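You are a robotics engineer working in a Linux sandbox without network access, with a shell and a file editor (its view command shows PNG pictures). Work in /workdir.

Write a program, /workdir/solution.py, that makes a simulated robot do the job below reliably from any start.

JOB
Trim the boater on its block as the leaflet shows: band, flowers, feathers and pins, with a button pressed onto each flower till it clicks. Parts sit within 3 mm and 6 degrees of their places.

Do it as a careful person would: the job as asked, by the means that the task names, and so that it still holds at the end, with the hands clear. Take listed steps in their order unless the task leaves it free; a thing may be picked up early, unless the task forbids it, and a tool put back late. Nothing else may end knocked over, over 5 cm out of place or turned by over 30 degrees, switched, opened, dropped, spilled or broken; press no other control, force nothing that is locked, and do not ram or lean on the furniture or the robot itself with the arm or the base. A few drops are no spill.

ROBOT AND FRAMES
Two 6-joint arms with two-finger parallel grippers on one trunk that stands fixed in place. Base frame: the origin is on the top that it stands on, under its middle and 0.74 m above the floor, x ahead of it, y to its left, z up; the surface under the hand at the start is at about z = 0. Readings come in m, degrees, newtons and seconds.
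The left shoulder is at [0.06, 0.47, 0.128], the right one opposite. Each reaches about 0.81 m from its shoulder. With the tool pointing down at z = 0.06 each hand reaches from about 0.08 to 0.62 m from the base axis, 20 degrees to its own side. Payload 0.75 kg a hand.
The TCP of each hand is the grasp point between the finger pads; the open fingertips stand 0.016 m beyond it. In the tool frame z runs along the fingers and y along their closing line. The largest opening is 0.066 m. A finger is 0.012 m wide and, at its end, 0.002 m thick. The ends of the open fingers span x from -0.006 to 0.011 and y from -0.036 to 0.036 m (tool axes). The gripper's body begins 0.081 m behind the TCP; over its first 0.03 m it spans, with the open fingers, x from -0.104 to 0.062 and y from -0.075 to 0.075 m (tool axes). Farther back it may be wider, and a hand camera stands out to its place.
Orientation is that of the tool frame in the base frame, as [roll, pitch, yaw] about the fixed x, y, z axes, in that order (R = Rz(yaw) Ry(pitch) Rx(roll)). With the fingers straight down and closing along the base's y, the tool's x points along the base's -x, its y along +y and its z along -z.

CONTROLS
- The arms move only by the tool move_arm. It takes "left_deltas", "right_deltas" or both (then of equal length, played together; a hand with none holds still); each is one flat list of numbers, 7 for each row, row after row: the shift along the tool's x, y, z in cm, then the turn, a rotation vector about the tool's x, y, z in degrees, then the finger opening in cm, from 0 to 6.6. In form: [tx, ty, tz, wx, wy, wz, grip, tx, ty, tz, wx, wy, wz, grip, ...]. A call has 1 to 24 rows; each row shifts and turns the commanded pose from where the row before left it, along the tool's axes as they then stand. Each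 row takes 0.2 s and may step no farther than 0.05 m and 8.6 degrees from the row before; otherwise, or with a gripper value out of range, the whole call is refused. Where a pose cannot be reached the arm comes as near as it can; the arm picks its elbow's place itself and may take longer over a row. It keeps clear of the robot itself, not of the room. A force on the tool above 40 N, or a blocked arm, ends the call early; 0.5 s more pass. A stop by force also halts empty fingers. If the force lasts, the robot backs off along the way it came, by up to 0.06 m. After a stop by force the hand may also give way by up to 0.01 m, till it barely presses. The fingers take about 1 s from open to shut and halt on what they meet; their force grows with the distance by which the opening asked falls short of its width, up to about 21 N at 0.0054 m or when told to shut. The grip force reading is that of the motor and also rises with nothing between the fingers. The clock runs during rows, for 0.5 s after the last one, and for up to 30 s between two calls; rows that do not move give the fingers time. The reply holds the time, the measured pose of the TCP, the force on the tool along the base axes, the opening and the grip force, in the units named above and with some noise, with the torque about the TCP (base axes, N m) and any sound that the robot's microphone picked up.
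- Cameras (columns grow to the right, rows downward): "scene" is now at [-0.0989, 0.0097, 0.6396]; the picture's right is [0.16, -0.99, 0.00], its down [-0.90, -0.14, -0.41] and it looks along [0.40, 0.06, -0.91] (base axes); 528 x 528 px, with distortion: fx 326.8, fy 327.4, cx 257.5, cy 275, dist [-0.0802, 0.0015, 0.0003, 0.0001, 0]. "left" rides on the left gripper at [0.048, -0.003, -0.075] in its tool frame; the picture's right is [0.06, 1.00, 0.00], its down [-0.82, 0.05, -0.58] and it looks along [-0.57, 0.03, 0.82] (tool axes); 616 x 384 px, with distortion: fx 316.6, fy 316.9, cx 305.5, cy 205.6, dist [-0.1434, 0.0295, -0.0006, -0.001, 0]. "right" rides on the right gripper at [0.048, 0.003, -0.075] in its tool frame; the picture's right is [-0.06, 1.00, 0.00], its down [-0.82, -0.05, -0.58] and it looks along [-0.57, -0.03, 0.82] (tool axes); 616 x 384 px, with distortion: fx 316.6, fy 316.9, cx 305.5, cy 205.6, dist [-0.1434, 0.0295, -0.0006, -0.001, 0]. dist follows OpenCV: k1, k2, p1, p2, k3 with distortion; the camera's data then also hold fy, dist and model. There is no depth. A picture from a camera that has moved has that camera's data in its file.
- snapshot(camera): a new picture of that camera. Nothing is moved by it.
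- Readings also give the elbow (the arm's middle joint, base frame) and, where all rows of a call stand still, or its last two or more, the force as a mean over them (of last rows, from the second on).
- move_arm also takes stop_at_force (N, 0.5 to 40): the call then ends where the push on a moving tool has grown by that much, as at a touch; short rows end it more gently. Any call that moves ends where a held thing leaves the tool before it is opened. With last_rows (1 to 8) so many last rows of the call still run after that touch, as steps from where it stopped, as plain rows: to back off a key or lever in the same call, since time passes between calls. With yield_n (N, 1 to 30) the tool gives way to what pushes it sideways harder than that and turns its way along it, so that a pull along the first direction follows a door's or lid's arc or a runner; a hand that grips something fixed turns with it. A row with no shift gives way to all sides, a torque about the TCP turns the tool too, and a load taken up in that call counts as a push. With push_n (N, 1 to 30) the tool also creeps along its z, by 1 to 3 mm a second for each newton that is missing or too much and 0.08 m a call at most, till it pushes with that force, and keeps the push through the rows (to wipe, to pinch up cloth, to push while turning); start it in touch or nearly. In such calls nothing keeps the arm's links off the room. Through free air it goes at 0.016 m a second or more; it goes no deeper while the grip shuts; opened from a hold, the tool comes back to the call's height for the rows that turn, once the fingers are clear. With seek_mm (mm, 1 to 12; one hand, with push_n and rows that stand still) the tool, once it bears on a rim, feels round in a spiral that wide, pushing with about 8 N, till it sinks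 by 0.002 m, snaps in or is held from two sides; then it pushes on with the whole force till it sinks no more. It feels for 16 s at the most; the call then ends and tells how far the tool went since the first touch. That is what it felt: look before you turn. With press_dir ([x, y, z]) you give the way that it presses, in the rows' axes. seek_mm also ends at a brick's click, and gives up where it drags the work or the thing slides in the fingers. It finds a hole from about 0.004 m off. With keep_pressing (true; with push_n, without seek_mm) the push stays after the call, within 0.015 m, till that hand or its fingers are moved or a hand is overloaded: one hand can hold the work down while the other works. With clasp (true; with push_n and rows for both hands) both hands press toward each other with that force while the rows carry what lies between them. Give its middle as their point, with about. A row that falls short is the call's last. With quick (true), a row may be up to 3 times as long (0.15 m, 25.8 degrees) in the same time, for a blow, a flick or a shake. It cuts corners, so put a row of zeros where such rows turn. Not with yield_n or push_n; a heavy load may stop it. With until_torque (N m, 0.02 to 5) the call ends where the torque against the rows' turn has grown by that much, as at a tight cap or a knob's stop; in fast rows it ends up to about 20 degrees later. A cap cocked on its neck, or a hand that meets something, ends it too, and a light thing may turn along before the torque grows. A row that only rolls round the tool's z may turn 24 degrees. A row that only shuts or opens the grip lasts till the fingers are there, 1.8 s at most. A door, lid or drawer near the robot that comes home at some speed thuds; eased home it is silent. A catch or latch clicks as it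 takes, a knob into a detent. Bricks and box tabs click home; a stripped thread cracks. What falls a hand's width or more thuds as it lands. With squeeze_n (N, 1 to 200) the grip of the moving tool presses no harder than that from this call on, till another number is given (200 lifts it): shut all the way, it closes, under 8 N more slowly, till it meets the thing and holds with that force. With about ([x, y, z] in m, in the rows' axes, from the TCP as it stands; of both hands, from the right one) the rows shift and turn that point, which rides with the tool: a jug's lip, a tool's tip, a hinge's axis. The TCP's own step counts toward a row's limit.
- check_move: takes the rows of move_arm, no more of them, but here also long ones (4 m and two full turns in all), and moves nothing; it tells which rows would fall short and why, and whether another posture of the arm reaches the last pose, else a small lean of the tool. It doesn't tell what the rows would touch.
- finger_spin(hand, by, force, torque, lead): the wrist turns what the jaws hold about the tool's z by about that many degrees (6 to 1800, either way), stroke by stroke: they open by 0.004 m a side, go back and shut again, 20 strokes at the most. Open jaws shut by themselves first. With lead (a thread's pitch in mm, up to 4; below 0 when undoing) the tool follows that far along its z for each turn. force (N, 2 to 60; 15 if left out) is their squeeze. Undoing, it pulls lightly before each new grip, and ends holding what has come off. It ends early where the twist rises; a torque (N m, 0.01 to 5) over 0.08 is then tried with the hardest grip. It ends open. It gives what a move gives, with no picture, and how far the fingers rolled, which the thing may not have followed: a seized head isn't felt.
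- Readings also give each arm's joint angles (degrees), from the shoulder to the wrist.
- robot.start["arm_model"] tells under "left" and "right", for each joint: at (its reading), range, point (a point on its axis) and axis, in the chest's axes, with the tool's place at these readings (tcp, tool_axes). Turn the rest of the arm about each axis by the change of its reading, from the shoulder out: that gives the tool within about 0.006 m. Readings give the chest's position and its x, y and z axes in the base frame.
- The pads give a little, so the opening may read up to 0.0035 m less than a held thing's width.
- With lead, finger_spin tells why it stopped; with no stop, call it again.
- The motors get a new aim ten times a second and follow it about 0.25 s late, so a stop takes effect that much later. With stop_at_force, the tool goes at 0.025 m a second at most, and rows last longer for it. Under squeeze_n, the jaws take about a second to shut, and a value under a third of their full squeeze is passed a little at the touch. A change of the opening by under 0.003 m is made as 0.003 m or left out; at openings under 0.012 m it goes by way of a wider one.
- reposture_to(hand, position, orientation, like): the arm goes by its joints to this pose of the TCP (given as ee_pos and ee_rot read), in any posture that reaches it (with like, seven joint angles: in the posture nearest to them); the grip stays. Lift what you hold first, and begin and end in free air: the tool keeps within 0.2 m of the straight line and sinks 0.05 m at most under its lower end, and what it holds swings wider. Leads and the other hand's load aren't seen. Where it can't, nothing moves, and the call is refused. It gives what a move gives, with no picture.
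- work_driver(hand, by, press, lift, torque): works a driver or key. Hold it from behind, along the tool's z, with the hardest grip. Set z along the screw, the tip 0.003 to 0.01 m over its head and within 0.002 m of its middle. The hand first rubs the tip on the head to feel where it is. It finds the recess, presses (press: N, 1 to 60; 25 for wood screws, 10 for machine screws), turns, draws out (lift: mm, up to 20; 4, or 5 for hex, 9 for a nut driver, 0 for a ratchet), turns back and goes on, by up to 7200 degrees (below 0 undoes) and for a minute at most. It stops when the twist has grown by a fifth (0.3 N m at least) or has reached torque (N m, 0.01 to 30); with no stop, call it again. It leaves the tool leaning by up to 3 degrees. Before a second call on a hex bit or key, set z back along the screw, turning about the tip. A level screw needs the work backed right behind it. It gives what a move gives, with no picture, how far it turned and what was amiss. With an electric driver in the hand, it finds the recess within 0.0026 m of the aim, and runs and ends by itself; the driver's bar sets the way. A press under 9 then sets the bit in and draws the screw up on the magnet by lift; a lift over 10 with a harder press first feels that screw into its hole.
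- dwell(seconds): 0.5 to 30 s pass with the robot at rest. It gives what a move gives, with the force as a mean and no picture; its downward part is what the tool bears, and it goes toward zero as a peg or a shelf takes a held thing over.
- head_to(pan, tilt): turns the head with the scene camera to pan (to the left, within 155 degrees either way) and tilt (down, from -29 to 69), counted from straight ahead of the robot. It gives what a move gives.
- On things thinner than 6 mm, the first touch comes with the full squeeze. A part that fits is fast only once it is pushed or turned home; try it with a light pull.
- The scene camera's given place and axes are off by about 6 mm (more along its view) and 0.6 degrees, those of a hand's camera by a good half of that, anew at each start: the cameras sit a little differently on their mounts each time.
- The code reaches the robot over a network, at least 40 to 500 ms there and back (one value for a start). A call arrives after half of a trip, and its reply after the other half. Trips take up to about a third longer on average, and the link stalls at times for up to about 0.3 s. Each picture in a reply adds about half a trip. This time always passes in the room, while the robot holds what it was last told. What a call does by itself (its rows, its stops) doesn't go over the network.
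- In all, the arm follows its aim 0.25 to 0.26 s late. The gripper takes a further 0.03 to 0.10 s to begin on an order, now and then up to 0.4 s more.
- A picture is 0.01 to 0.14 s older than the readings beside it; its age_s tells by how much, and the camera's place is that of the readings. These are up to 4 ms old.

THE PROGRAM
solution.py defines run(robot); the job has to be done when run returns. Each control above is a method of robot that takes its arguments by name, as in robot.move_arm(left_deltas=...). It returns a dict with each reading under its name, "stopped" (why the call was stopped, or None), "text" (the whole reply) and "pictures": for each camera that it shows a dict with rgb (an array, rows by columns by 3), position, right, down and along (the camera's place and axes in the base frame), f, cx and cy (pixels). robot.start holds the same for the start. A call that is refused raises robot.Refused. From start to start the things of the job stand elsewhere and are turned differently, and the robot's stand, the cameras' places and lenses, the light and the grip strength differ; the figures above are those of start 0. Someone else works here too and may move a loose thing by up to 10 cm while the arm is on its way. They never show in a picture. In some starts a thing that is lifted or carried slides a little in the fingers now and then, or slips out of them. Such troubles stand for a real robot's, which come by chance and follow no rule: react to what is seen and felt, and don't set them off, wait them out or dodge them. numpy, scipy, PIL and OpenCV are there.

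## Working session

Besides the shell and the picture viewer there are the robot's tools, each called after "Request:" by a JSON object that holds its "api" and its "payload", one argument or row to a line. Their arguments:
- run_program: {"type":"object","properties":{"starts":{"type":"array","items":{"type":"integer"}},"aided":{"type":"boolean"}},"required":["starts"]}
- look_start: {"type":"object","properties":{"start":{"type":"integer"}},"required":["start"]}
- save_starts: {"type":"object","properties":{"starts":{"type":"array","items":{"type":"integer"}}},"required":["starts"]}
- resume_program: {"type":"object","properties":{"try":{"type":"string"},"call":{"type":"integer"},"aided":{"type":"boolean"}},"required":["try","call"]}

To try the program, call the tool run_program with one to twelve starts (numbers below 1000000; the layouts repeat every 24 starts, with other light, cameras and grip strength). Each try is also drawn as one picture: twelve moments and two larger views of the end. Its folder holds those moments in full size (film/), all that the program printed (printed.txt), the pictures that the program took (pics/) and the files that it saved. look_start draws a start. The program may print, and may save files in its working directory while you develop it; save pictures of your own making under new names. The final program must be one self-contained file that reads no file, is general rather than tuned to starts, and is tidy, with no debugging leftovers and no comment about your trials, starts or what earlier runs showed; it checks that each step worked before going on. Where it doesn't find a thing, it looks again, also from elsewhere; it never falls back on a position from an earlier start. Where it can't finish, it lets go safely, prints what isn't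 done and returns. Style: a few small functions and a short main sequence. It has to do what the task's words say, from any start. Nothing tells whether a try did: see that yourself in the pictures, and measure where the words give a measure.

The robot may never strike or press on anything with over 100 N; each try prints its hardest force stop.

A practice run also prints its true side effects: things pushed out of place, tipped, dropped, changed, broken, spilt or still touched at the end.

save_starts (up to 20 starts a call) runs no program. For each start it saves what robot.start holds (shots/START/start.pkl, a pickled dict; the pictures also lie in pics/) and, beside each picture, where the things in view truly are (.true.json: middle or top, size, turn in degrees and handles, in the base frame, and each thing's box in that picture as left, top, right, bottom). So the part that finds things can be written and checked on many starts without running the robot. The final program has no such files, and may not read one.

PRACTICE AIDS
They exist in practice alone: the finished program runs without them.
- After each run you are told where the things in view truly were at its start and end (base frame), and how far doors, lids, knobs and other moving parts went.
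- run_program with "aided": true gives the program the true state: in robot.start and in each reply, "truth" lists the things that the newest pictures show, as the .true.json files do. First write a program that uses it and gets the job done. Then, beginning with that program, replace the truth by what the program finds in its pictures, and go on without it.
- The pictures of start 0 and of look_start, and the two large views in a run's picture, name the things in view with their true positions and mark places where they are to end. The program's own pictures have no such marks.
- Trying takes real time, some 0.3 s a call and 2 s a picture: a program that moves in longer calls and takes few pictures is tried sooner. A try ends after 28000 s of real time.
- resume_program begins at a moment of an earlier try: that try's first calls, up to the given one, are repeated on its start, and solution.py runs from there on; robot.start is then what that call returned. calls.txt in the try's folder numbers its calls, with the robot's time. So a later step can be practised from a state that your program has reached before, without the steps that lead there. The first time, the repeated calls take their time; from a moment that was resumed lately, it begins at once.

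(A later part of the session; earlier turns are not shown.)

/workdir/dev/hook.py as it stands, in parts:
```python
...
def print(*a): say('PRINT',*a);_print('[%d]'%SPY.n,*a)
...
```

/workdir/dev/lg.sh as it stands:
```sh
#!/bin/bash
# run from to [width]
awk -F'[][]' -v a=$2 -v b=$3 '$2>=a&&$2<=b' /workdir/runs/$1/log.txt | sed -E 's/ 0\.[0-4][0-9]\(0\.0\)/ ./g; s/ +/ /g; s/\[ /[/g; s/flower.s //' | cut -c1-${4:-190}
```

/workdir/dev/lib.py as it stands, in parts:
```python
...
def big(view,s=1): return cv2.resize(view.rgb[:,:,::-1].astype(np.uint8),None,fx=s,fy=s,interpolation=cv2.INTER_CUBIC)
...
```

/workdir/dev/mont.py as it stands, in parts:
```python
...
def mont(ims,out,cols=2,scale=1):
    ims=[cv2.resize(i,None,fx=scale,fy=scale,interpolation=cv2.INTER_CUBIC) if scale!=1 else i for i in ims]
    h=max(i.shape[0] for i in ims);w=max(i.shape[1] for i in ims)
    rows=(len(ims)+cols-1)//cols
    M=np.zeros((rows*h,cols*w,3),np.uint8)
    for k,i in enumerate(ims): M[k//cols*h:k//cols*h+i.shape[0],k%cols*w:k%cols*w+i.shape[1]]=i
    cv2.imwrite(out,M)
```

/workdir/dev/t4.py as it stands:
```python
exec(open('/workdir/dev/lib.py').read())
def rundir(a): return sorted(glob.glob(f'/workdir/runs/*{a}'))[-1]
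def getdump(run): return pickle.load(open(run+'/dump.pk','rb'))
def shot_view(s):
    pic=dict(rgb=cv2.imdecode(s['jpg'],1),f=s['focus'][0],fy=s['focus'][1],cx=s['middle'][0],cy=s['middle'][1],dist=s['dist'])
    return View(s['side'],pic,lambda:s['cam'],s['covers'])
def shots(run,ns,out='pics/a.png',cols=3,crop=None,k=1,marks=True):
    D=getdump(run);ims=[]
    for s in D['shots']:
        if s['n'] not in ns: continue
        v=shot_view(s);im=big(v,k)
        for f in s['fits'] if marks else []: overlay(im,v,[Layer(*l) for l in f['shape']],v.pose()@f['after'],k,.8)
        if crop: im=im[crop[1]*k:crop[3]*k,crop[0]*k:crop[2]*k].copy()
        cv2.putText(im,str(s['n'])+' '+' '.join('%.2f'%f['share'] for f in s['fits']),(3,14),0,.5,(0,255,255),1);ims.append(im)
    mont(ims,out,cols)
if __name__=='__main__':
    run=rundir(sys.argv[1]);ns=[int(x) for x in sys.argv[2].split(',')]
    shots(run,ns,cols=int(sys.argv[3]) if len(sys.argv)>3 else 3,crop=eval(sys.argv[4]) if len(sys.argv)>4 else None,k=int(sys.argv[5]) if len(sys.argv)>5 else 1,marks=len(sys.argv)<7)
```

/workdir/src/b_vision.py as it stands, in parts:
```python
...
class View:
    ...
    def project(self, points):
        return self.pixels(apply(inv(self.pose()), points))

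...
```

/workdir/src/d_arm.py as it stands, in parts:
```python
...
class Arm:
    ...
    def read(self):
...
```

Request:
{"api": "run_program", "payload": {
  "starts": [210,211,212,213,214,215,216,217],
  "aided": true
}}

```text
start 210: the program ran to its end; ended at 1099 s after 425 calls; force stops 0; side effects: none; picture: runs/035_start210/film.png
truly, at the start (base frame, m): navy hat band middle [0.247, 0.316, 0.013], turned 76.0 degrees; green feather middle [0.432, 0.385, 0.07], turned -90.0 degrees; pearl hat pin middle [0.43, 0.285, 0.038], turned -90.0 degrees; purple feather middle [0.432, 0.335, 0.07], turned -90.0 degrees; pearl hat pin middle [0.43, 0.235, 0.038], turned -90.0 degrees; red felt flower middle [0.256, -0.173, 0.006], turned -156.0 degrees; yellow felt flower middle [0.343, -0.306, 0.006], turned -102.0 degrees; pink felt flower middle [0.125, 0.005, 0.006], turned -105.0 degrees; blue felt flower middle [0.24, -0.268, 0.006], turned -50.0 degrees; gilt press button middle [0.339, -0.237, 0.007], turned -164.0 degrees; gilt press button middle [0.435, -0.15, 0.007], turned -95.0 degrees; gilt press button middle [0.403, -0.307, 0.007], turned -8.0 degrees; gilt press button middle [0.066, -0.133, 0.007], turned 92.0 degrees; plain boater middle [0.342, 0.02, 0.055], turned -90.0 degrees; feather holder middle [0.43, 0.31, 0.014], turned -90.0 degrees; leaflet middle [0.594, -0.143, 0.133], turned -89.0 degrees
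truly, at the end (base frame, m): navy hat band middle [0.343, 0.016, 0.038], turned -87.0 degrees; green feather middle [0.432, 0.385, 0.07], turned -90.0 degrees; pearl hat pin middle [0.43, 0.285, 0.038], turned -90.0 degrees; purple feather middle [0.432, 0.335, 0.07], turned -90.0 degrees; pearl hat pin middle [0.43, 0.235, 0.038], turned -90.0 degrees; red felt flower middle [0.279, 0.106, 0.031], turned -149.0 degrees; yellow felt flower middle [0.245, 0.051, 0.031], turned 151.0 degrees; pink felt flower middle [0.295, -0.073, 0.044], turned -145.0 degrees; blue felt flower middle [0.24, -0.268, 0.006], turned -50.0 degrees; gilt press button middle [0.339, -0.237, 0.007], turned -164.0 degrees; gilt press button middle [0.435, -0.15, 0.007], turned -95.0 degrees; gilt press button middle [0.403, -0.307, 0.007], turned -8.0 degrees; gilt press button middle [0.066, -0.133, 0.007], turned 92.0 degrees; long brim piece middle [0.34, -0.47, 0.012], turned 0.0 degrees; short brim piece middle [0.34, -0.55, 0.012], turned 90.0 degrees; short brim piece middle [0.34, -0.39, 0.012], turned 90.0 degrees
[32] the left arm was stopped: stopped in row 7 (left hand): the held thing left the tool; the commanded pose is now the measured one; trying again
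[63] SPILT band; trying again
[141] SPILT red flower; trying again
[213] SPILT yellow flower; trying again
[225] the yellow flower is not where it was; trying again
[308] the right arm was stopped: stopped in row 4 (right hand): the held thing left the tool; the commanded pose is now the measured one; trying again
[310] the right arm was stopped: stopped in row 7 (right hand): the held thing left the tool; the commanded pose is now the measured one; trying again
[362] the pink flower is not where it was; trying again
[382] SPILT pink flower; trying again
[396] the pink flower is not where it was; trying again
[401] the right arm did not get there; trying again
[402] the right arm did not get there; trying again
[403] the right arm did not get there; trying again
[404] the right arm did not get there; trying again
[405] the right arm did not get there; trying again
[405] FAILED pink flower
[407] the right arm did not get there; trying again
[409] the right arm did not get there; trying again
[410] the right arm did not get there; trying again
[411] the right arm did not get there; trying again
[412] the right arm did not get there; trying again
[413] the right arm did not get there; trying again
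[414] the right arm did not get there; trying again
[415] the right arm did not get there; trying again
[415] FAILED blue flower
[417] the right arm did not get there; trying again
[418] the right arm did not get there; trying again
[419] the right arm did not get there; trying again
[420] the right arm did not get there; trying again
[421] the right arm did not get there; trying again
[422] the right arm did not get there; trying again
[422] FAILED band
[425] Traceback (most recent call last):
  File "solution.py", line 2020, in run
    if spy.truth: CELL.snapshot();judge()
                  ~~~~~~~~~~~~~^^
  File "solution.py", line 772, in snapshot
    arm.park()
    ~~~~~~~~^^
  File "solution.py", line 742, in park
    self.travel(home)
    ~~~~~~~~~~~^^^^^^
  File "solution.py", line 709, in travel
    raise Trouble(f'the {self.side} arm did not get there')
<run_path>.Trouble: the right arm did not get there

[425] calls 425 pictures 97 time 1098.7 cpu 303 MB 401

start 211: the program ran to its end; ended at 1215 s after 409 calls; force stops 0; side effects: none; picture: runs/035_start211/film.png
truly, at the start (base frame, m): navy hat band middle [0.275, 0.395, 0.013], turned -70.0 degrees; green feather middle [0.433, 0.386, 0.07], turned -90.0 degrees; pearl hat pin middle [0.431, 0.286, 0.038], turned -90.0 degrees; purple feather middle [0.433, 0.336, 0.07], turned -90.0 degrees; pearl hat pin middle [0.431, 0.236, 0.038], turned -90.0 degrees; red felt flower middle [0.045, -0.115, 0.006], turned 106.0 degrees; yellow felt flower middle [0.429, -0.132, 0.006], turned -88.0 degrees; pink felt flower middle [0.102, -0.251, 0.006], turned 29.0 degrees; blue felt flower middle [0.282, -0.175, 0.006], turned -7.0 degrees; gilt press button middle [0.193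, 0.015, 0.007], turned -53.0 degrees; gilt press button middle [0.39, -0.234, 0.007], turned -68.0 degrees; gilt press button middle [0.336, -0.29, 0.007], turned -115.0 degrees; gilt press button middle [0.433, -0.284, 0.007], turned 1.0 degrees; plain boater middle [0.342, 0.02, 0.055], turned -90.0 degrees; feather holder middle [0.431, 0.311, 0.014], turned -90.0 degrees; leaflet middle [0.576, 0.31, 0.133], turned 90.0 degrees
truly, at the end (base frame, m): navy hat band middle [0.342, 0.017, 0.038], turned -89.0 degrees; green feather middle [0.433, 0.386, 0.07], turned -90.0 degrees; pearl hat pin middle [0.431, 0.286, 0.038], turned -90.0 degrees; purple feather middle [0.433, 0.336, 0.07], turned -90.0 degrees; pearl hat pin middle [0.431, 0.236, 0.038], turned -90.0 degrees; red felt flower middle [0.329, -0.047, 0.094], turned -62.0 degrees; yellow felt flower middle [0.245, 0.052, 0.031], turned -147.0 degrees; pink felt flower middle [0.236, 0.06, 0.045], turned 42.0 degrees; blue felt flower middle [0.282, -0.175, 0.006], turned -7.0 degrees; gilt press button middle [0.193, 0.015, 0.007], turned -53.0 degrees; gilt press button middle [0.39, -0.234, 0.007], turned -68.0 degrees; gilt press button middle [0.336, -0.29, 0.007], turned -115.0 degrees; gilt press button middle [0.433, -0.284, 0.007], turned 1.0 degrees; long brim piece middle [0.34, -0.47, 0.012], turned 0.0 degrees; short brim piece middle [0.34, -0.55, 0.012], turned 90.0 degrees; short brim piece middle [0.34, -0.39, 0.012], turned 90.0 degrees
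[39] SPILT band; trying again
[120] SPILT red flower; trying again
[136] the red flower is not where it was; trying again
[161] there is no way to take the red flower; trying again
[186] the red flower is not where it was; trying again
[211] the red flower is not where it was; trying again
[236] there is no way to take the red flower; trying again
[261] the red flower is not where it was; trying again
[286] the red flower is not where it was; trying again
[286] FAILED red flower
[306] SPILT yellow flower; trying again
[369] SPILT pink flower; trying again
[379] the right arm did not get there; trying again
[383] the right arm did not get there; trying again
[384] the right arm did not get there; trying again
[385] the right arm did not get there; trying again
[386] the right arm did not get there; trying again
[387] the right arm did not get there; trying again
[388] the right arm did not get there; trying again
[388] FAILED pink flower
[390] the right arm did not get there; trying again
[392] the right arm did not get there; trying again
[393] the right arm did not get there; trying again
[394] the right arm did not get there; trying again
[395] the right arm did not get there; trying again
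[396] the right arm did not get there; trying again
[397] the right arm did not get there; trying again
[398] the right arm did not get there; trying again
[398] FAILED blue flower
[400] the right arm did not get there; trying again
[401] the right arm did not get there; trying again
[402] the right arm did not get there; trying again
[403] the right arm did not get there; trying again
[404] the right arm did not get there; trying again
[405] the right arm did not get there; trying again
[406] the right arm did not get there; trying again
[406] FAILED band
[409] Traceback (most recent call last):
  File "solution.py", line 2020, in run
    if spy.truth: CELL.snapshot();judge()
                  ~~~~~~~~~~~~~^^
  File "solution.py", line 772, in snapshot
    arm.park()
    ~~~~~~~~^^
  File "solution.py", line 742, in park
    self.travel(home)
    ~~~~~~~~~~~^^^^^^
  File "solution.py", line 709, in travel
    raise Trouble(f'the {self.side} arm did not get there')
<run_path>.Trouble: the right arm did not get there

[409] calls 409 pictures 102 time 1214.9 cpu 446 MB 192

start 212: the program ran to its end; ended at 268 s after 104 calls; force stops 0; side effects: none; picture: runs/035_start212/film.png
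truly, at the start (base frame, m): navy hat band middle [0.241, 0.274, 0.013], turned -12.0 degrees; green feather middle [0.424, 0.376, 0.07], turned -89.0 degrees; pearl hat pin middle [0.425, 0.276, 0.038], turned -89.0 degrees; purple feather middle [0.425, 0.326, 0.07], turned -89.0 degrees; pearl hat pin middle [0.426, 0.226, 0.038], turned -89.0 degrees; red felt flower middle [0.143, -0.329, 0.006], turned -114.0 degrees; yellow felt flower middle [0.157, -0.194, 0.006], turned 146.0 degrees; pink felt flower middle [0.151, 0.098, 0.006], turned -102.0 degrees; blue felt flower middle [0.323, -0.197, 0.006], turned -173.0 degrees; gilt press button middle [0.191, -0.066, 0.007], turned -37.0 degrees; gilt press button middle [0.151, -0.103, 0.007], turned -23.0 degrees; gilt press button middle [0.352, -0.127, 0.007], turned 0.0 degrees; gilt press button middle [0.336, -0.254, 0.007], turned -59.0 degrees; plain boater middle [0.342, 0.02, 0.055], turned -90.0 degrees; feather holder middle [0.424, 0.301, 0.014], turned -89.0 degrees; leaflet middle [0.59, -0.18, 0.133], turned -88.0 degrees
truly, at the end (base frame, m): navy hat band middle [0.102, 0.109, 0.013], turned 150.0 degrees; green feather middle [0.424, 0.376, 0.07], turned -89.0 degrees; pearl hat pin middle [0.425, 0.276, 0.038], turned -89.0 degrees; purple feather middle [0.425, 0.326, 0.07], turned -89.0 degrees; pearl hat pin middle [0.426, 0.226, 0.038], turned -89.0 degrees; red felt flower middle [0.143, -0.329, 0.006], turned -114.0 degrees; yellow felt flower middle [0.157, -0.194, 0.006], turned 146.0 degrees; pink felt flower middle [0.151, 0.098, 0.006], turned -102.0 degrees; blue felt flower middle [0.323, -0.197, 0.006], turned -173.0 degrees; gilt press button middle [0.191, -0.066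, 0.007], turned -37.0 degrees; gilt press button middle [0.151, -0.103, 0.007], turned -23.0 degrees; gilt press button middle [0.352, -0.127, 0.007], turned 0.0 degrees; gilt press button middle [0.336, -0.254, 0.007], turned -59.0 degrees; long brim piece middle [0.34, -0.47, 0.012], turned 0.0 degrees; short brim piece middle [0.34, -0.55, 0.012], turned 90.0 degrees; short brim piece middle [0.34, -0.39, 0.012], turned 90.0 degrees
[37] SPILT band; trying again
[68] the right arm finds no free way; trying again
[70] the right arm finds no free way; trying again
[71] the right arm finds no free way; trying again
[72] the right arm finds no free way; trying again
[73] the right arm finds no free way; trying again
[74] the right arm finds no free way; trying again
[75] the right arm finds no free way; trying again
[75] FAILED band
[104] hat yaw 0 | bba -240,93,-25 y-120 t0 BAD
[104] calls 104 pictures 26 time 267.6 cpu 60 MB 436

start 213: the program ran to its end; ended at 1667 s after 512 calls; force stops 0; side effects: none; picture: runs/035_start213/film.png
truly, at the start (base frame, m): navy hat band middle [0.218, 0.327, 0.013], turned 83.0 degrees; green feather middle [0.378, 0.418, 0.07], turned -83.0 degrees; pearl hat pin middle [0.389, 0.319, 0.038], turned -83.0 degrees; purple feather middle [0.385, 0.369, 0.07], turned -83.0 degrees; pearl hat pin middle [0.396, 0.269, 0.038], turned -83.0 degrees; red felt flower middle [0.134, -0.141, 0.006], turned -150.0 degrees; yellow felt flower middle [0.38, -0.128, 0.006], turned -25.0 degrees; pink felt flower middle [0.142, -0.034, 0.006], turned -33.0 degrees; blue felt flower middle [0.22, -0.208, 0.006], turned 90.0 degrees; gilt press button middle [0.407, 0.183, 0.007], turned 108.0 degrees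; gilt press button middle [0.288, -0.215, 0.007], turned 18.0 degrees; gilt press button middle [0.41, -0.322, 0.007], turned 157.0 degrees; gilt press button middle [0.175, -0.256, 0.007], turned 90.0 degrees; plain boater middle [0.342, 0.02, 0.055], turned -90.0 degrees; feather holder middle [0.386, 0.344, 0.014], turned -83.0 degrees; leaflet middle [0.576, 0.31, 0.133], turned 90.0 degrees
truly, at the end (base frame, m): navy hat band middle [0.341, 0.016, 0.038], turned -89.0 degrees; green feather middle [0.378, 0.418, 0.07], turned -83.0 degrees; pearl hat pin middle [0.389, 0.319, 0.038], turned -83.0 degrees; purple feather middle [0.385, 0.369, 0.07], turned -83.0 degrees; pearl hat pin middle [0.396, 0.269, 0.038], turned -83.0 degrees; red felt flower middle [0.28, 0.108, 0.031], turned 32.0 degrees; yellow felt flower middle [0.25, -0.012, 0.045], turned 71.0 degrees; pink felt flower middle [0.242, 0.06, 0.045], turned -75.0 degrees; blue felt flower middle [0.282, -0.07, 0.031], turned -149.0 degrees; gilt press button middle [0.407, 0.183, 0.007], turned 108.0 degrees; gilt press button middle [0.288, -0.215, 0.007], turned 18.0 degrees; gilt press button middle [0.41, -0.322, 0.007], turned 157.0 degrees; gilt press button middle [0.175, -0.256, 0.007], turned 90.0 degrees; long brim piece middle [0.34, -0.47, 0.012], turned 0.0 degrees; short brim piece middle [0.34, -0.55, 0.012], turned 90.0 degrees; short brim piece middle [0.34, -0.39, 0.012], turned 90.0 degrees
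[41] SPILT band; trying again
[121] SPILT red flower; trying again
[233] the left arm was stopped: stopped in row 3 (left hand): the held thing left the tool; the commanded pose is now the measured one; trying again
[306] SPILT yellow flower; trying again
[328] the yellow flower is not where it was; trying again
[339] there is no way to take the yellow flower; trying again
[350] the yellow flower is not where it was; trying again
[362] there is no way to take the yellow flower; trying again
[374] there is no way to take the yellow flower; trying again
[385] there is no way to take the yellow flower; trying again
[396] there is no way to take the yellow flower; trying again
[396] FAILED yellow flower
[417] SPILT pink flower; trying again
[434] the left arm did not get there; trying again
[438] the left arm did not get there; trying again
[444] the left arm did not get there; trying again
[448] the left arm did not get there; trying again
[454] the left arm did not get there; trying again
[458] the left arm did not get there; trying again
[464] the left arm did not get there; trying again
[464] FAILED pink flower
[480] the left arm did not get there; trying again
[503] the left arm did not get there; trying again
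[504] the left arm did not get there; trying again
[505] the left arm did not get there; trying again
[506] the left arm did not get there; trying again
[507] the left arm did not get there; trying again
[508] the left arm did not get there; trying again
[509] the left arm did not get there; trying again
[509] FAILED band
[512] hat yaw 1 | bba -1,1,0 y0 t0 | rfl 0,2,0 y1 t0 | yfl 4,-64,14 y-20 t122 BAD | pfl -5,77,14 y14 t50 BAD | bfl -1,0,0 y0 t0
[512] calls 512 pictures 112 time 1666.4 cpu 490 MB 435

start 214: the program ran to its end; ended at 1146 s after 412 calls; force stops 0; side effects: none; picture: runs/035_start214/film.png
truly, at the start (base frame, m): navy hat band middle [0.136, 0.235, 0.013], turned 175.0 degrees; green feather middle [0.382, 0.335, 0.07], turned -90.0 degrees; pearl hat pin middle [0.38, 0.235, 0.038], turned -90.0 degrees; purple feather middle [0.382, 0.285, 0.07], turned -90.0 degrees; pearl hat pin middle [0.38, 0.185, 0.038], turned -90.0 degrees; red felt flower middle [0.105, -0.079, 0.006], turned -92.0 degrees; yellow felt flower middle [0.374, -0.165, 0.006], turned 110.0 degrees; pink felt flower middle [0.038, -0.245, 0.006], turned -173.0 degrees; blue felt flower middle [0.312, -0.299, 0.006], turned 22.0 degrees; gilt press button middle [0.216, -0.164, 0.007], turned -122.0 degrees; gilt press button middle [0.3, -0.195, 0.007], turned -172.0 degrees; gilt press button middle [0.05, -0.144, 0.007], turned -75.0 degrees; gilt press button middle [0.112, -0.2, 0.007], turned 121.0 degrees; plain boater middle [0.292, -0.03, 0.055], turned -90.0 degrees; leaflet middle [0.552, -0.191, 0.133], turned -90.0 degrees; feather holder middle [0.38, 0.26, 0.014], turned -90.0 degrees
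truly, at the end (base frame, m): navy hat band middle [0.293, -0.034, 0.038], turned -90.0 degrees; green feather middle [0.382, 0.335, 0.07], turned -90.0 degrees; pearl hat pin middle [0.38, 0.235, 0.038], turned -90.0 degrees; purple feather middle [0.382, 0.285, 0.07], turned -90.0 degrees; pearl hat pin middle [0.38, 0.185, 0.038], turned -90.0 degrees; red felt flower middle [0.232, 0.058, 0.031], turned -91.0 degrees; yellow felt flower middle [0.196, 0.004, 0.031], turned -150.0 degrees; pink felt flower middle [0.196, -0.064, 0.031], turned 92.0 degrees; blue felt flower middle [0.232, -0.119, 0.031], turned -88.0 degrees; gilt press button middle [0.216, -0.164, 0.007], turned -122.0 degrees; gilt press button middle [0.303, -0.195, 0.007], turned -167.0 degrees; gilt press button middle [0.05, -0.144, 0.007], turned -75.0 degrees; gilt press button middle [0.112, -0.2, 0.007], turned 121.0 degrees; long brim piece middle [0.29, -0.52, 0.012], turned 0.0 degrees; short brim piece middle [0.29, -0.44, 0.012], turned 90.0 degrees; short brim piece middle [0.29, -0.6, 0.012], turned 90.0 degrees
[40] SPILT band; trying again
[124] SPILT red flower; trying again
[195] SPILT yellow flower; trying again
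[262] SPILT pink flower; trying again
[330] SPILT blue flower; trying again
[412] hat yaw 0 | bba 0,0,0 y0 t0 | rfl -0,-0,0 y-1 t0 | yfl -1,-0,0 y0 t0 | pfl -1,0,0 y2 t0 | bfl -0,-1,0 y2 t0
[412] calls 412 pictures 97 time 1145.0 cpu 302 MB 430

start 215: the program ran to its end; ended at 1659 s after 605 calls; force stops 1, the hardest at 62 N; side effects: none; picture: runs/035_start215/film.png
truly, at the start (base frame, m): navy hat band middle [0.148, 0.288, 0.013], turned -141.0 degrees; green feather middle [0.379, 0.316, 0.07], turned -88.0 degrees; pearl hat pin middle [0.381, 0.216, 0.038], turned -88.0 degrees; purple feather middle [0.381, 0.266, 0.07], turned -88.0 degrees; pearl hat pin middle [0.383, 0.166, 0.038], turned -88.0 degrees; red felt flower middle [0.09, -0.173, 0.006], turned 86.0 degrees; yellow felt flower middle [0.367, -0.267, 0.006], turned -63.0 degrees; pink felt flower middle [0.389, -0.362, 0.006], turned -158.0 degrees; blue felt flower middle [0.193, -0.227, 0.006], turned -44.0 degrees; gilt press button middle [0.091, 0.042, 0.007], turned -12.0 degrees; gilt press button middle [0.266, -0.187, 0.007], turned 145.0 degrees; gilt press button middle [0.051, -0.283, 0.007], turned 18.0 degrees; gilt press button middle [0.368, -0.193, 0.007], turned 78.0 degrees; plain boater middle [0.292, -0.03, 0.055], turned -90.0 degrees; feather holder middle [0.38, 0.241, 0.014], turned -88.0 degrees; leaflet middle [0.542, -0.19, 0.133], turned -88.0 degrees
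truly, at the end (base frame, m): navy hat band middle [0.293, -0.035, 0.038], turned -87.0 degrees; green feather middle [0.379, 0.316, 0.07], turned -88.0 degrees; pearl hat pin middle [0.381, 0.216, 0.038], turned -88.0 degrees; purple feather middle [0.381, 0.266, 0.07], turned -88.0 degrees; pearl hat pin middle [0.383, 0.166, 0.038], turned -88.0 degrees; red felt flower middle [0.224, -0.078, 0.047], turned -62.0 degrees; yellow felt flower middle [0.195, 0.0, 0.031], turned 89.0 degrees; pink felt flower middle [0.192, -0.069, 0.046], turned 34.0 degrees; blue felt flower middle [0.234, -0.121, 0.031], turned 95.0 degrees; gilt press button middle [0.091, 0.042, 0.007], turned -12.0 degrees; gilt press button middle [0.266, -0.187, 0.007], turned 145.0 degrees; gilt press button middle [0.051, -0.283, 0.007], turned 18.0 degrees; gilt press button middle [0.368, -0.193, 0.007], turned 78.0 degrees; long brim piece middle [0.29, -0.52, 0.012], turned 0.0 degrees; short brim piece middle [0.29, -0.44, 0.012], turned 90.0 degrees; short brim piece middle [0.29, -0.6, 0.012], turned 90.0 degrees
[38] SPILT band; trying again
[161] the red flower is not where it was; trying again
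[186] SPILT red flower; trying again
[198] the red flower is not where it was; trying again
[210] the red flower is not where it was; trying again
[224] the red flower is not where it was; trying again
[236] the red flower is not where it was; trying again
[248] the red flower is not where it was; trying again
[264] the red flower is not where it was; trying again
[264] FAILED red flower
[283] SPILT yellow flower; trying again
[331] the left arm was stopped: stopped in row 3 (left hand): the held thing left the tool; the commanded pose is now the measured one; trying again
[352] SPILT pink flower; trying again
[436] the pink flower does not go home; trying again
[495] the pink flower is not where it was; trying again
[505] the right arm did not get there; trying again
[510] the right arm did not get there; trying again
[514] the right arm did not get there; trying again
[518] the right arm did not get there; trying again
[522] the right arm did not get there; trying again
[522] FAILED pink flower
[525] the right arm was stopped: stopped in row 13 (right hand): the force on the tool passed its limit at 62 N (the readings are from after the stop); the commanded pose is now the measured one; trying again
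[552] SPILT blue flower; trying again
[605] hat yaw 2 | bba 1,-1,0 y1 t180 BAD | rfl -4,-134,16 y26 t105 BAD | yfl -0,-1,0 y-3 t0 | pfl -6,-1,16 y2 t53 BAD | bfl -1,-1,0 y3 t0
[605] calls 605 pictures 144 time 1658.4 cpu 510 MB 558

start 216: the program ran to its end; ended at 1256 s after 396 calls; force stops 0; side effects: none; picture: runs/035_start216/film.png
truly, at the start (base frame, m): navy hat band middle [0.162, 0.279, 0.013], turned -178.0 degrees; green feather middle [0.352, 0.391, 0.07], turned -83.0 degrees; pearl hat pin middle [0.362, 0.292, 0.038], turned -83.0 degrees; purple feather middle [0.358, 0.341, 0.07], turned -83.0 degrees; pearl hat pin middle [0.368, 0.242, 0.038], turned -83.0 degrees; red felt flower middle [0.157, -0.089, 0.006], turned -156.0 degrees; yellow felt flower middle [0.096, 0.114, 0.006], turned -107.0 degrees; pink felt flower middle [0.046, -0.182, 0.006], turned -106.0 degrees; blue felt flower middle [0.196, -0.249, 0.006], turned 85.0 degrees; gilt press button middle [0.227, -0.194, 0.007], turned 107.0 degrees; gilt press button middle [0.267, -0.234, 0.007], turned -24.0 degrees; gilt press button middle [0.379, -0.23, 0.007], turned 63.0 degrees; gilt press button middle [0.291, -0.19, 0.007], turned 103.0 degrees; plain boater middle [0.292, 0.02, 0.055], turned -90.0 degrees; leaflet middle [0.537, -0.153, 0.133], turned -92.0 degrees; feather holder middle [0.359, 0.316, 0.014], turned -83.0 degrees
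truly, at the end (base frame, m): navy hat band middle [0.293, 0.016, 0.038], turned -90.0 degrees; green feather middle [0.352, 0.391, 0.07], turned -83.0 degrees; pearl hat pin middle [0.362, 0.292, 0.038], turned -83.0 degrees; purple feather middle [0.358, 0.341, 0.07], turned -83.0 degrees; pearl hat pin middle [0.368, 0.242, 0.038], turned -83.0 degrees; red felt flower middle [0.231, 0.109, 0.031], turned -150.0 degrees; yellow felt flower middle [0.226, 0.097, 0.049], turned 78.0 degrees; pink felt flower middle [0.197, -0.014, 0.031], turned -150.0 degrees; blue felt flower middle [0.232, -0.069, 0.031], turned 149.0 degrees; gilt press button middle [0.227, -0.194, 0.007], turned 107.0 degrees; gilt press button middle [0.267, -0.234, 0.007], turned -24.0 degrees; gilt press button middle [0.379, -0.23, 0.007], turned 63.0 degrees; gilt press button middle [0.291, -0.19, 0.007], turned 103.0 degrees; long brim piece middle [0.29, -0.47, 0.012], turned 0.0 degrees; short brim piece middle [0.29, -0.55, 0.012], turned 90.0 degrees; short brim piece middle [0.29, -0.39, 0.012], turned 90.0 degrees
[42] SPILT band; trying again
[125] SPILT red flower; trying again
[190] SPILT yellow flower; trying again
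[202] there is no way to take the yellow flower; trying again
[212] there is no way to take the yellow flower; trying again
[222] the yellow flower is not where it was; trying again
[232] there is no way to take the yellow flower; trying again
[243] there is no way to take the yellow flower; trying again
[254] there is no way to take the yellow flower; trying again
[265] the yellow flower is not where it was; trying again
[265] FAILED yellow flower
[282] SPILT pink flower; trying again
[341] SPILT blue flower; trying again
[396] hat yaw 0 | bba 0,0,0 y0 t0 | rfl -1,1,0 y0 t0 | yfl 29,43,18 y-12 t30 BAD | pfl -0,0,0 y0 t0 | bfl -0,-1,0 y-1 t0
[396] calls 396 pictures 106 time 1254.8 cpu 449 MB 192

start 217: the program ran to its end; ended at 722 s after 305 calls; force stops 0; side effects: none; picture: runs/035_start217/film.png
truly, at the start (base frame, m): navy hat band middle [0.148, 0.227, 0.013], turned 2.0 degrees; green feather middle [0.37, 0.34, 0.07], turned -89.0 degrees; pearl hat pin middle [0.369, 0.24, 0.038], turned -89.0 degrees; purple feather middle [0.37, 0.29, 0.07], turned -89.0 degrees; pearl hat pin middle [0.37, 0.19, 0.038], turned -89.0 degrees; red felt flower middle [0.105, -0.049, 0.006], turned -14.0 degrees; yellow felt flower middle [0.055, -0.249, 0.006], turned 1.0 degrees; pink felt flower middle [0.393, -0.163, 0.006], turned -178.0 degrees; blue felt flower middle [0.3, -0.285, 0.006], turned -97.0 degrees; gilt press button middle [0.301, -0.21, 0.007], turned 34.0 degrees; gilt press button middle [0.239, -0.276, 0.007], turned -28.0 degrees; gilt press button middle [0.206, -0.223, 0.007], turned 82.0 degrees; gilt press button middle [0.046, -0.162, 0.007], turned 157.0 degrees; plain boater middle [0.292, -0.03, 0.055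], turned -90.0 degrees; feather holder middle [0.369, 0.265, 0.014], turned -89.0 degrees; leaflet middle [0.532, -0.215, 0.133], turned -90.0 degrees
truly, at the end (base frame, m): navy hat band middle [0.293, -0.034, 0.038], turned -90.0 degrees; green feather middle [0.37, 0.34, 0.07], turned -89.0 degrees; pearl hat pin middle [0.369, 0.24, 0.038], turned -89.0 degrees; purple feather middle [0.37, 0.29, 0.07], turned -89.0 degrees; pearl hat pin middle [0.37, 0.19, 0.038], turned -89.0 degrees; red felt flower middle [0.231, 0.058, 0.031], turned -90.0 degrees; yellow felt flower middle [0.196, 0.003, 0.031], turned -29.0 degrees; pink felt flower middle [0.244, 0.07, 0.042], turned 134.0 degrees; blue felt flower middle [0.3, -0.285, 0.006], turned -97.0 degrees; gilt press button middle [0.301, -0.21, 0.007], turned 34.0 degrees; gilt press button middle [0.239, -0.276, 0.007], turned -28.0 degrees; gilt press button middle [0.206, -0.223, 0.007], turned 82.0 degrees; gilt press button middle [0.046, -0.162, 0.007], turned 157.0 degrees; long brim piece middle [0.29, -0.52, 0.012], turned 0.0 degrees; short brim piece middle [0.29, -0.44, 0.012], turned 90.0 degrees; short brim piece middle [0.29, -0.6, 0.012], turned 90.0 degrees
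[41] SPILT band; trying again
[128] SPILT red flower; trying again
[192] SPILT yellow flower; trying again
[256] SPILT pink flower; trying again
[274] the left arm did not get there; trying again
[278] the left arm did not get there; trying again
[279] the left arm did not get there; trying again
[280] the left arm did not get there; trying again
[281] the left arm did not get there; trying again
[282] the left arm did not get there; trying again
[283] the left arm did not get there; trying again
[283] FAILED pink flower
[285] the left arm did not get there; trying again
[286] the left arm did not get there; trying again
[287] the left arm did not get there; trying again
[288] the left arm did not get there; trying again
[289] the left arm did not get there; trying again
[290] the left arm did not get there; trying again
[291] the left arm did not get there; trying again
[292] the left arm did not get there; trying again
[292] FAILED blue flower
[295] the left arm did not get there; trying again
[296] the left arm did not get there; trying again
[297] the left arm did not get there; trying again
[298] the left arm did not get there; trying again
[299] the left arm did not get there; trying again
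[300] the left arm did not get there; trying again
[301] the left arm did not get there; trying again
[301] FAILED band
[305] Traceback (most recent call last):
  File "solution.py", line 2020, in run
    if spy.truth: CELL.snapshot();judge()
                  ~~~~~~~~~~~~~^^
  File "solution.py", line 772, in snapshot
    arm.park()
    ~~~~~~~~^^
  File "solution.py", line 742, in park
    self.travel(home)
    ~~~~~~~~~~~^^^^^^
  File "solution.py", line 709, in travel
    raise Trouble(f'the {self.side} arm did not get there')
<run_path>.Trouble: the left arm did not get there

[305] calls 305 pictures 63 time 722.4 cpu 158 MB 184
```

```bash
cd /workdir && dev/lg.sh 035_start217 256 280 170; python3 - <<'E'
exec(open('/workdir/dev/t4.py').read().split("if __name__")[0])
for st,a,b,side in ((217,266,279,'left'),(211,374,384,'right'),(210,396,403,'right')):
    D=getdump(rundir('035_start%d'%st));print(st)
    for n,name,kw,o in D['log']:
        if a<=n<=b and side+'_joint angles' in o and name!='snapshot': print(n,name,[k for k in kw][:1],len(kw.get(side+'_deltas',[]))//7,np.array(o[side+'_joint angles']),np.array(o[side+'_ee_pos'])*1e3,[v[:100] for k,v in o.items() if 'out of' in k])
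E
```

```text
[256] PRINT SPILT pink flower; trying again
[261] survey hath(297,-25) holh(379,273) eas0(438,-208) eas1(625,269) eas2(453,-692) pinf(-58,521) bluf(307,-279) redb(306,-203) yelb(212,-217) pinb(246,-270) blub(52,-16
[274] !! move_arm left hand out of reach, approached as far as the arm can: row 3 (row 3: the arm would meet the robot's body; short by 0.008 m and 0.0 degrees)
[274] PRINT the left arm did not get there; trying again
[278] PRINT the left arm did not get there; trying again
[279] PRINT the left arm did not get there; trying again
[280] PRINT the left arm did not get there; trying again
217
267 move_arm ['left_deltas'] 9 [-113.9  -12.3    0.   139.3  -13.2   79.8  149.6] [-40.9 586.2  79.4] []
269 move_arm ['left_deltas'] 9 [-113.7  -21.8    0.   125.6  -13.1  103.5  143.1] [-38.5 584.8 184.4] []
270 move_arm ['left_deltas'] 24 [-33.  -23.1   0.  125.9  -2.7 102.9  53.7] [174.9 555.7 181.1] []
271 move_arm ['left_deltas'] 24 [ 49.2 -24.5   0.  125.9   6.5 102.5 -33.5] [136.8 347.  185.2] []
272 move_arm ['left_deltas'] 24 [ 131.8  -24.8    0.   126.1   15.7  101.8 -120.5] [-76.5 396.9 190.2] []
273 move_arm ['left_deltas'] 12 [ 155.8  -24.7    0.   126.5   18.7  101.7 -146.1] [-97.7 467.9 190.9] []
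274 move_arm ['left_deltas'] 9 [ 155.5  -18.     0.   135.9   18.7   86.8 -151.1] [-103.1  466.3  119.1] ["row 3 (row 3: the arm would meet the robot's body; short by 0.008 m and 0.0 degrees)"]
275 move_arm ['left_deltas'] 12 [ 156.   -23.     0.   123.1   18.7  104.3 -144.8] [-104.   464.9  203. ] []
276 move_arm ['left_deltas'] 24 [ 68.  -33.1   0.  114.   10.  109.1 -69.3] [ 84.7 321.3 265.7] []
277 move_arm ['left_deltas'] 24 [ -8.3 -41.3   0.  111.4   3.  108.3 -10.4] [194.3 479.6 295.7] []
278 move_arm ['left_deltas'] 1 [ -8.3 -41.3   0.  111.3   3.  108.3 -10.4] [194.4 479.6 295.9] []
279 move_arm ['left_deltas'] 7 [ -8.5 -41.5   0.  111.4   3.  108.4 -10.5] [193.5 480.  295.7] []
211
375 move_arm ['right_deltas'] 6 [-11.5 -42.9   0.  118.7   3.1 103.1 -11. ] [ 193.4 -486.3  262.5] []
376 move_arm ['right_deltas'] 24 [-87.9 -29.8   0.  121.7  -6.3 103.2  75.8] [  44.2 -621.   216. ] []
377 move_arm ['right_deltas'] 24 [-151.2  -20.4    0.   124.5  -14.7  103.3  148.9] [ -96.8 -500.2  186.1] []
378 move_arm ['right_deltas'] 1 [-151.2  -20.4    0.   124.5  -14.7  103.3  148.9] [ -96.7 -500.2  186.1] []
379 move_arm ['right_deltas'] 9 [-151.7  -14.3    0.   133.5  -14.7   88.7  152.4] [-100.6 -498.9  116.1] ["row 3 (row 3: the arm would meet the robot's body; short by 0.007 m and 0.0 degrees)"]
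380 move_arm ['right_deltas'] 12 [-151.3  -18.6    0.   121.2  -15.7  106.1  147.7] [-104.4 -500.9  197.7] []
381 move_arm ['right_deltas'] 24 [-76.1 -29.8   0.  113.5  -6.2 110.1  59.2] [  77.  -623.6  258.1] []
382 move_arm ['right_deltas'] 24 [-12.1 -40.8   0.  111.2   2.7 109.  -11.2] [ 192.6 -489.6  295.3] []
383 move_arm ['right_deltas'] 1 [-12.1 -40.8   0.  111.2   2.7 109.  -11.2] [ 192.7 -489.5  295.5] []
384 move_arm ['right_deltas'] 7 [-12.  -41.1   0.  111.3   2.4 109.1 -11.3] [ 191.  -489.9  295.3] []
210
397 move_arm ['right_deltas'] 13 [109.9  13.1   0.   95.8  -0.5  73.3 110.7] [-75.4 -91.6 109.6] ["row 1 (row 1: the arm would meet the robot's body; short by 0.009 m and 1.0 degrees)"]
398 move_arm ['right_deltas'] 9 [109.8   6.7   0.  109.4  -1.2  67.1 111.3] [ -55.8 -137.6   87.4] []
399 move_arm ['right_deltas'] 10 [ 99.6 -17.5   0.  117.2  -7.8  70.8  74. ] [  36.  -173.9  186.1] []
400 move_arm ['right_deltas'] 23 [ -7.7 -45.5   0.  131.4   0.7  95.2  -7.2] [ 182.5 -484.2  202.8] []
401 move_arm ['right_deltas'] 6 [ -7.4 -40.5   0.  129.6   0.3  93.3  -6.9] [ 201.4 -487.2  199.9] []
402 move_arm ['right_deltas'] 7 [ -7.3 -40.5   0.  129.5   0.3  93.3  -6.9] [ 201.8 -487.1  200. ] []
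403 move_arm ['right_deltas'] 7 [ -7.1 -40.5   0.  129.6   0.4  93.1  -6.6] [ 201.7 -486.2  200. ] []
```

```bash
cd /workdir && grep -l "out of reach" runs/0[23]*/log.txt | wc -l; ls -d runs/0[23]*/ | wc -l; grep -h "out of reach" runs/03[0-3]*/log.txt | cut -c1-200 | head -8; dev/lg.sh 035_start212 37 72 170 | grep -v descend;  dev/lg.sh 035_start215 38 160 170 | grep -v "descend\|glance"
```

```text
10
90
[628]   !! move_arm right hand out of reach, approached as far as the arm can: row 5 (row 5: the arm would meet the robot's body; short by 0.005 m and 0.0 degrees)
[162]   !! move_arm right hand out of reach, approached as far as the arm can: row 4 (row 4: the arm would meet the robot's body; short by 0.011 m and 0.0 degrees)
[578]   !! move_arm left hand out of reach, approached as far as the arm can: row 4 (row 4: the arm would meet the robot's body; short by 0.014 m and 0.0 degrees)
[36]   !! move_arm left hand out of reach, approached as far as the arm can: row 3 (row 3: the arm is stretched; short by 0.005 m and 0.0 degrees)
[37] PRINT SPILT band; trying again
[42] survey hath(334,15) holh(418,296) eas0(481,-654) eas1(481,-189) eas2(668,304) banb? redf(134,-333) yelf(149,-197) pinf(144,94) bluf(315,-200) redb(326,-257) yelb(183
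[42] trace [288. -62.4 46. ]
[50] recognised 0.85 [285.8 -59.3 49.6] tilt 42
[50] EXAMINED band [285.8 -59.3 49.6] yaw -54.7 tilt 42.4 TRUE [291. -66. 59.] -55.0 42
[50] GRIP band right 12 12.4
[55] first r 1.00(2.0) 0.93(1.4) band [284.9 -59.8 49. ] yaw -54.6 tilt 42.7 TRUE [291. -66. 59.] -55.0 42
[55] GRIP band right 3 11.6
[57] first r 0.94(0.6) 0.93(0.4) band [285.1 -59.7 49.1] yaw -54.5 tilt 42.8 TRUE [291. -66. 59.] -55.0 42
[57] GRIP band right 3 11.1
[59] glance r 0.92(0.3) 0.86(0.2) band [285.2 -59.6 49. ] yaw -54.5 tilt 42.8 TRUE [291. -66. 59.] -55.0 42
[65] closed 47.9 [-0.1 0.1 2.1 0.8 0.1 -0.1]
[68] hold r . 0.89(1.3) band [254.2 -97.3 98. ] yaw -54.6 tilt 42.1 TRUE [259. -104. 108.] -55.0 42 | in hand [0.2 1.3 2.2 0.6 0.1 0.7] w47.9
[68] relay [97.5 103.5 0. ]
[68] PRINT the right arm finds no free way; trying again
[70] relay [97.5 103.5 0. ]
[70] PRINT the right arm finds no free way; trying again
[71] relay [97.5 103.5 0. ]
[71] PRINT the right arm finds no free way; trying again
[72] relay [97.5 103.5 0. ]
[72] PRINT the right arm finds no free way; trying again
[38] PRINT SPILT band; trying again
[43] survey hath(284,-24) holh(375,247) eas0(427,-693) eas1(435,-187) eas2(620,263) banb(92,-167) redf(235,-450) yelf(359,-262) pinf(380,-357) bluf? redb(358,-188) yelb(4
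[53] recognised 0.76 [91.5 -166.6 5.3] tilt 3
[53] EXAMINED band [91.5 -166.6 5.3] yaw -42.8 tilt 3.9 TRUE [102. -174. 19.] -41.0 177
[53] GRIP band right 16 9.2
[55] first r 1.00(0.8) 0.93(1.3) band [92.3 -166.4 4.7] yaw -42.8 tilt 3.8 TRUE [102. -174. 19.] -41.0 177
[55] GRIP band right 2 8.0
[57] first r 1.00(0.4) 0.82(0.7) band [92.1 -166.6 5. ] yaw -41.5 tilt 3.6 TRUE [102. -174. 19.] -41.0 177
[57] GRIP band right 0 9.4
[59] first r 1.00(0.1) 0.80(0.2) band [92.1 -166.6 5. ] yaw -41.5 tilt 3.5 TRUE [102. -174. 19.] -41.0 177
[67] closed 48.2 [0.1 -0.2 0.6 0.2 -0. -0.2]
[70] hold r . 0.81(0.5) band [98.6 -177.4 72.6] yaw -41.0 tilt 3.1 TRUE [109. -185. 86.] -41.0 177 | in hand [0.1 -0.4 1. -0.2 0. -0.2] w48.2
[70] relay [125. -210. 0.]
[72] hold r 0.97(0.2) 0.81(0.2) band [126.3 -210.5 34. ] yaw -89.9 tilt 0.5 TRUE [134. -220. 47.] -90.0 180 | in hand [0.1 -0.5 1. -0.1 0.1 -0.3] w48.2
[77] hold r 1.00(0.4) 0.84(0.3) band [125.2 -209.5 11.4] yaw -90.2 tilt 0.2 TRUE [133. -219. 24.] -90.0 180 | in hand [0.2 -0.6 1.2 -0.2 -0. -0.3] w48.2
[85] hold r 1.00(0.3) 0.79(6.0) band [125.5 -210.4 11.3] yaw -89.8 tilt 3.5 TRUE [133. -219. 24.] -90.0 177 | in hand [1.7 0.2 6.8 -0. -3.6 0.2] w48.2
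[89] hold r 1.00(0.4) 0.77(4.4) band [124.4 -208.7 11.5] yaw -90.3 tilt 4.3 TRUE [132. -217. 25.] -90.0 176 | in hand [2.4 0.3 9.2 -0.3 -5.3 0.2] w48.5
[94] rest 0.99(0.4) . band [125. -210. 0.] yaw -90.0 tilt 0.0 TRUE [131. -220. 22.] -90.0 175 off 
[94] let go hat [292. -30. 55.] -87.0 0 band [131. -220. 22.] -90.0 175
[102] recognised 0.85 [125.1 -209.8 9.3] tilt 5
[102] EXAMINED band [125.1 -209.8 9.3] yaw -90.2 tilt 5.5 TRUE [131. -220. 22.] -90.0 175
[102] GRIP band left 4 5.4
[109] first l 1.00(1.9) 0.88(1.6) band [123.9 -210. 8.5] yaw -90.2 tilt 5.4 TRUE [131. -220. 22.] -90.0 175
[109] GRIP band left 4 4.8
[119] closed 48.2 [-0.1 0. 2.3 -0.1 -0.2 0. ]
[122] hold l 1.00(0.4) 0.81(0.5) band [121.8 -196.8 65.7] yaw -90.2 tilt 5.9 TRUE [129. -208. 79.] -90.0 174 | in hand [-0.6 -0. 2.4 0. 0.1 -0. ] w48.2
[126] hold l 1.00(1.4) 0.81(0.2) band [281.6 -23.4 119.8] yaw -87.5 tilt 0.5 TRUE [290. -33. 134.] -87.0 180 | in hand [-0.5 -0.2 2.3 -0.1 0.1 -0.2] w48.2
[131] hold l 1.00(0.3) 0.80(0.3) band [284.7 -24.1 98.3] yaw -87.4 tilt 0.4 TRUE [293. -34. 112.] -87.0 180 | in hand [-0.6 -0.2 2.1 -0.1 0.2 -0.1] w48.2
[136] hold l 1.00(0.3) 0.78(0.2) band [283.3 -24.6 92.6] yaw -87.4 tilt 0.7 TRUE [291. -34. 106.] -87.0 179 | in hand [-0.6 -0.1 2. -0.1 0.3 -0.1] w48.2
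[145] hold l 1.00(0.4) 0.77(0.4) band [282.6 -23.8 48. ] yaw -87.8 tilt 0.7 TRUE [291. -34. 61.] -88.0 180 | in hand [-0.7 -0.3 2. -0.2 0.4 -0.2] w48.2
[149] hold l 1.00(0.4) 0.79(0.5) band [284.8 -24.3 34.1] yaw -87.2 tilt 0.5 TRUE [293. -34. 48.] -87.0 180 | in hand [-0.7 -0.5 1.6 -0.1 0.5 -0.3] w48.2
[153] hold l 1.00(0.2) 0.77(0.8) band [284.1 -24. 25.9] yaw -87.1 tilt 0.8 TRUE [293. -34. 40.] -87.0 180 | in hand [-0.7 -0.6 1.2 -0.3 0.8 -0.3] w48.2
[158] rest 1.00(0.4) 0.86(0.7) band [284.4 -24.3 24.6] yaw -86.8 tilt 0.4 TRUE [292. -34. 38.] -87.0 180 off [0. 0.2 -0.5 -0.2 0.1 0.5]
[158] let go hat [292. -30. 55.] -87.0 0 band [292. -34. 38.] -87.0 180
[158] GRIP red flower right 0 10.0
```

```bash
cd /workdir && dev/lg.sh 035_start211 120 215 150 | grep -v "descend\|glance\|survey"; echo; dev/lg.sh 035_start213 306 365 150 | grep -v "descend\|glance\|survey"; echo; dev/lg.sh 035_start215 186 240 150 | grep -v "descend\|glance\|survey"; echo;  dev/lg.sh 035_start216 190 225 150 | grep -v "descend\|glance\|survey"
```

```text
[120] PRINT SPILT red flower; trying again
[125] patch 1 None
[125] trace None
[127] patch 1 None
[127] trace None
[136] patch 3 [404. -400. 10.]
[136] recognised 0.47 [405. -404.1 8.8] tilt 101
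[136] PRINT the red flower is not where it was; trying again
[140] patch 1 None
[140] trace None
[142] patch 1 None
[142] trace None
[144] patch 1 None
[144] trace None
[146] patch 1 None
[146] trace None
[161] patch 3 [370. -82. 40.]
[161] recognised 0.63 [361.2 -67.6 38.2] tilt 0
[161] EXAMINED red flower [361.2 -67.6 38.2] yaw 66.2 tilt 0.0 TRUE [330. -48. 94.] -59.0 0
[161] PRINT there is no way to take the red flower; trying again
[165] patch 1 None
[165] trace None
[167] patch 1 None
[167] trace None
[169] patch 1 None
[169] trace None
[171] patch 1 None
[171] trace None
[186] patch 3 [366. -60. 5.]
[186] recognised 0.00 [364.6 -58.5 12.2] tilt 146
[186] PRINT the red flower is not where it was; trying again
[190] patch 1 None
[190] trace None
[192] patch 1 None
[192] trace None
[194] patch 1 None
[194] trace None
[196] patch 1 None
[196] trace None
[211] patch 3 [368. -82. 40.]
[211] recognised 0.53 [366.8 -68.3 48.2] tilt 92
[211] PRINT the red flower is not where it was; trying again
[215] patch 1 None
[215] trace None

[306] PRINT SPILT yellow flower; trying again
[311] patch 1 [260. -16. 25.]
[311] trace [261.3 -15.3 20.2]
[318] patch 3 [264. -4. 30.]
[318] recognised 0.60 [264.3 -9.5 46.3] tilt 110
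[318] EXAMINED yellow flower [264.3 -9.5 46.3] yaw -96.7 tilt 110.3 TRUE [251. -11. 46.] 79.0 114
[318] GRIP yellow flower left 9 23.1
[323] first l 0.99(0.7) . 1.00(0.6) 0.71(1.4) yellow flower [262.9 -9.5 46.5] yaw -98.7 tilt 110.0 TRUE [251. -11. 46.] 79.0 114
[323] GRIP yellow flower right 7 20.0
[328] PRINT the yellow flower is not where it was; trying again
[332] patch 1 [298. -64. 25.]
[332] trace [299.3 -63.3 20.2]
[339] patch 3 [270. 16. 10.]
[339] recognised 0.59 [287.3 6.1 21. ] tilt 100
[339] EXAMINED yellow flower [287.3 6.1 21. ] yaw -136.6 tilt 100.2 TRUE [251. -11. 46.] 79.0 114
[339] PRINT there is no way to take the yellow flower; trying again
[343] patch 1 [298. -64. 25.]
[343] trace [302.6 -62.3 25.9]
[350] patch 3 [270. 16. 10.]
[350] recognised 0.55 [276.4 11.3 17. ] tilt 77
[350] PRINT the yellow flower is not where it was; trying again
[354] patch 1 [272. -40. 25.]
[354] trace [276.6 -38.3 25.9]
[362] patch 3 [282. 8. 15.]
[362] recognised 0.99 [288.7 14.8 11. ] tilt 42
[362] EXAMINED yellow flower [288.7 14.8 11. ] yaw 102.0 tilt 42.5 TRUE [251. -11. 46.] 79.0 114
[362] PRINT there is no way to take the yellow flower; trying again

[186] PRINT SPILT red flower; trying again
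[198] patch 3 [286. -428. 5.]
[198] recognised 0.41 [289.1 -437.2 4. ] tilt 102
[198] PRINT the red flower is not where it was; trying again
[201] patch 1 [280. -420. 25.]
[201] trace [280. -420. 20.]
[210] patch 3 [296. -430. 10.]
[210] recognised 0.30 [304.5 -426.3 22.3] tilt 132
[210] PRINT the red flower is not where it was; trying again
[213] patch 1 [250. -422. 25.]
[213] trace [250. -422. 20.]
[224] patch 3 [258. -474. 60.]
[224] recognised 0.34 [258. -485.4 79.6] tilt 155
[224] PRINT the red flower is not where it was; trying again
[227] patch 1 [322. -432. 25.]
[227] trace [322. -432. 20.]
[236] patch 3 [322. -432. 30.]
[236] recognised 0.28 [327.3 -430.9 44.1] tilt 138
[236] PRINT the red flower is not where it was; trying again
[239] patch 1 [280. -418. 25.]
[239] trace [280. -418. 20.]

[190] PRINT SPILT yellow flower; trying again
[195] patch 1 [224. 78. 25.]
[195] trace [227. 77.9 21. ]
[202] patch 3 [226. 80. 25.]
[202] recognised 0.55 [230.2 86.5 22. ] tilt 119
[202] EXAMINED yellow flower [230.2 86.5 22. ] yaw 53.3 tilt 119.3 TRUE [228. 97. 51.] 78.0 31
[202] PRINT there is no way to take the yellow flower; trying again
[205] patch 1 [222. 74. 25.]
[205] trace [226.1 75.6 27.4]
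[212] patch 3 [226. 80. 25.]
[212] recognised 0.58 [230.6 86.3 22.5] tilt 123
[212] EXAMINED yellow flower [230.6 86.3 22.5] yaw -41.9 tilt 123.8 TRUE [228. 97. 51.] 78.0 31
[212] PRINT there is no way to take the yellow flower; trying again
[215] patch 1 [222. 76. 25.]
[215] trace [225.8 77.7 27.8]
[222] patch 3 [226. 80. 25.]
[222] recognised 0.52 [233.6 77.9 24.6] tilt 114
[222] PRINT the yellow flower is not where it was; trying again
[225] patch 1 [244. -62. 25.]
[225] trace [247.8 -60.3 27.8]
```

```bash
cd /workdir && python3 - <<'E'
exec(open('/workdir/dev/t4.py').read().split("if __name__")[0])
ims=[]
for st,n0,n1,pt in ((211,120,162,(330,-48,94)),(213,306,319,(251,-11,46)),(215,186,199,(224,-78,47)),(216,190,203,(228,97,51))):
    D=getdump(rundir('035_start%d'%st));S=[s for s in D['shots'] if n0<s['n']<=n1]
    hands=[s for s in S if s['side']!='scene'][-3:];head=[s for s in S if s['side']=='scene'][0]
    for s in [head]+hands:
        v=shot_view(s);u=v.project(np.array([pt],float))[0];r=50 if s['side']=='scene' else 110
        im=cv2.resize(cv2.getRectSubPix(big(v),(2*r,2*r),tuple(map(float,np.clip(u,0,v.size)))),(330,330),interpolation=cv2.INTER_CUBIC)
        cv2.putText(im,'%d %d'%(st,s['n']),(3,14),0,.5,(0,255,255),1);ims.append(im)
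mont(ims,'pics/a.png',4)
E
```

```text
(no output)
```

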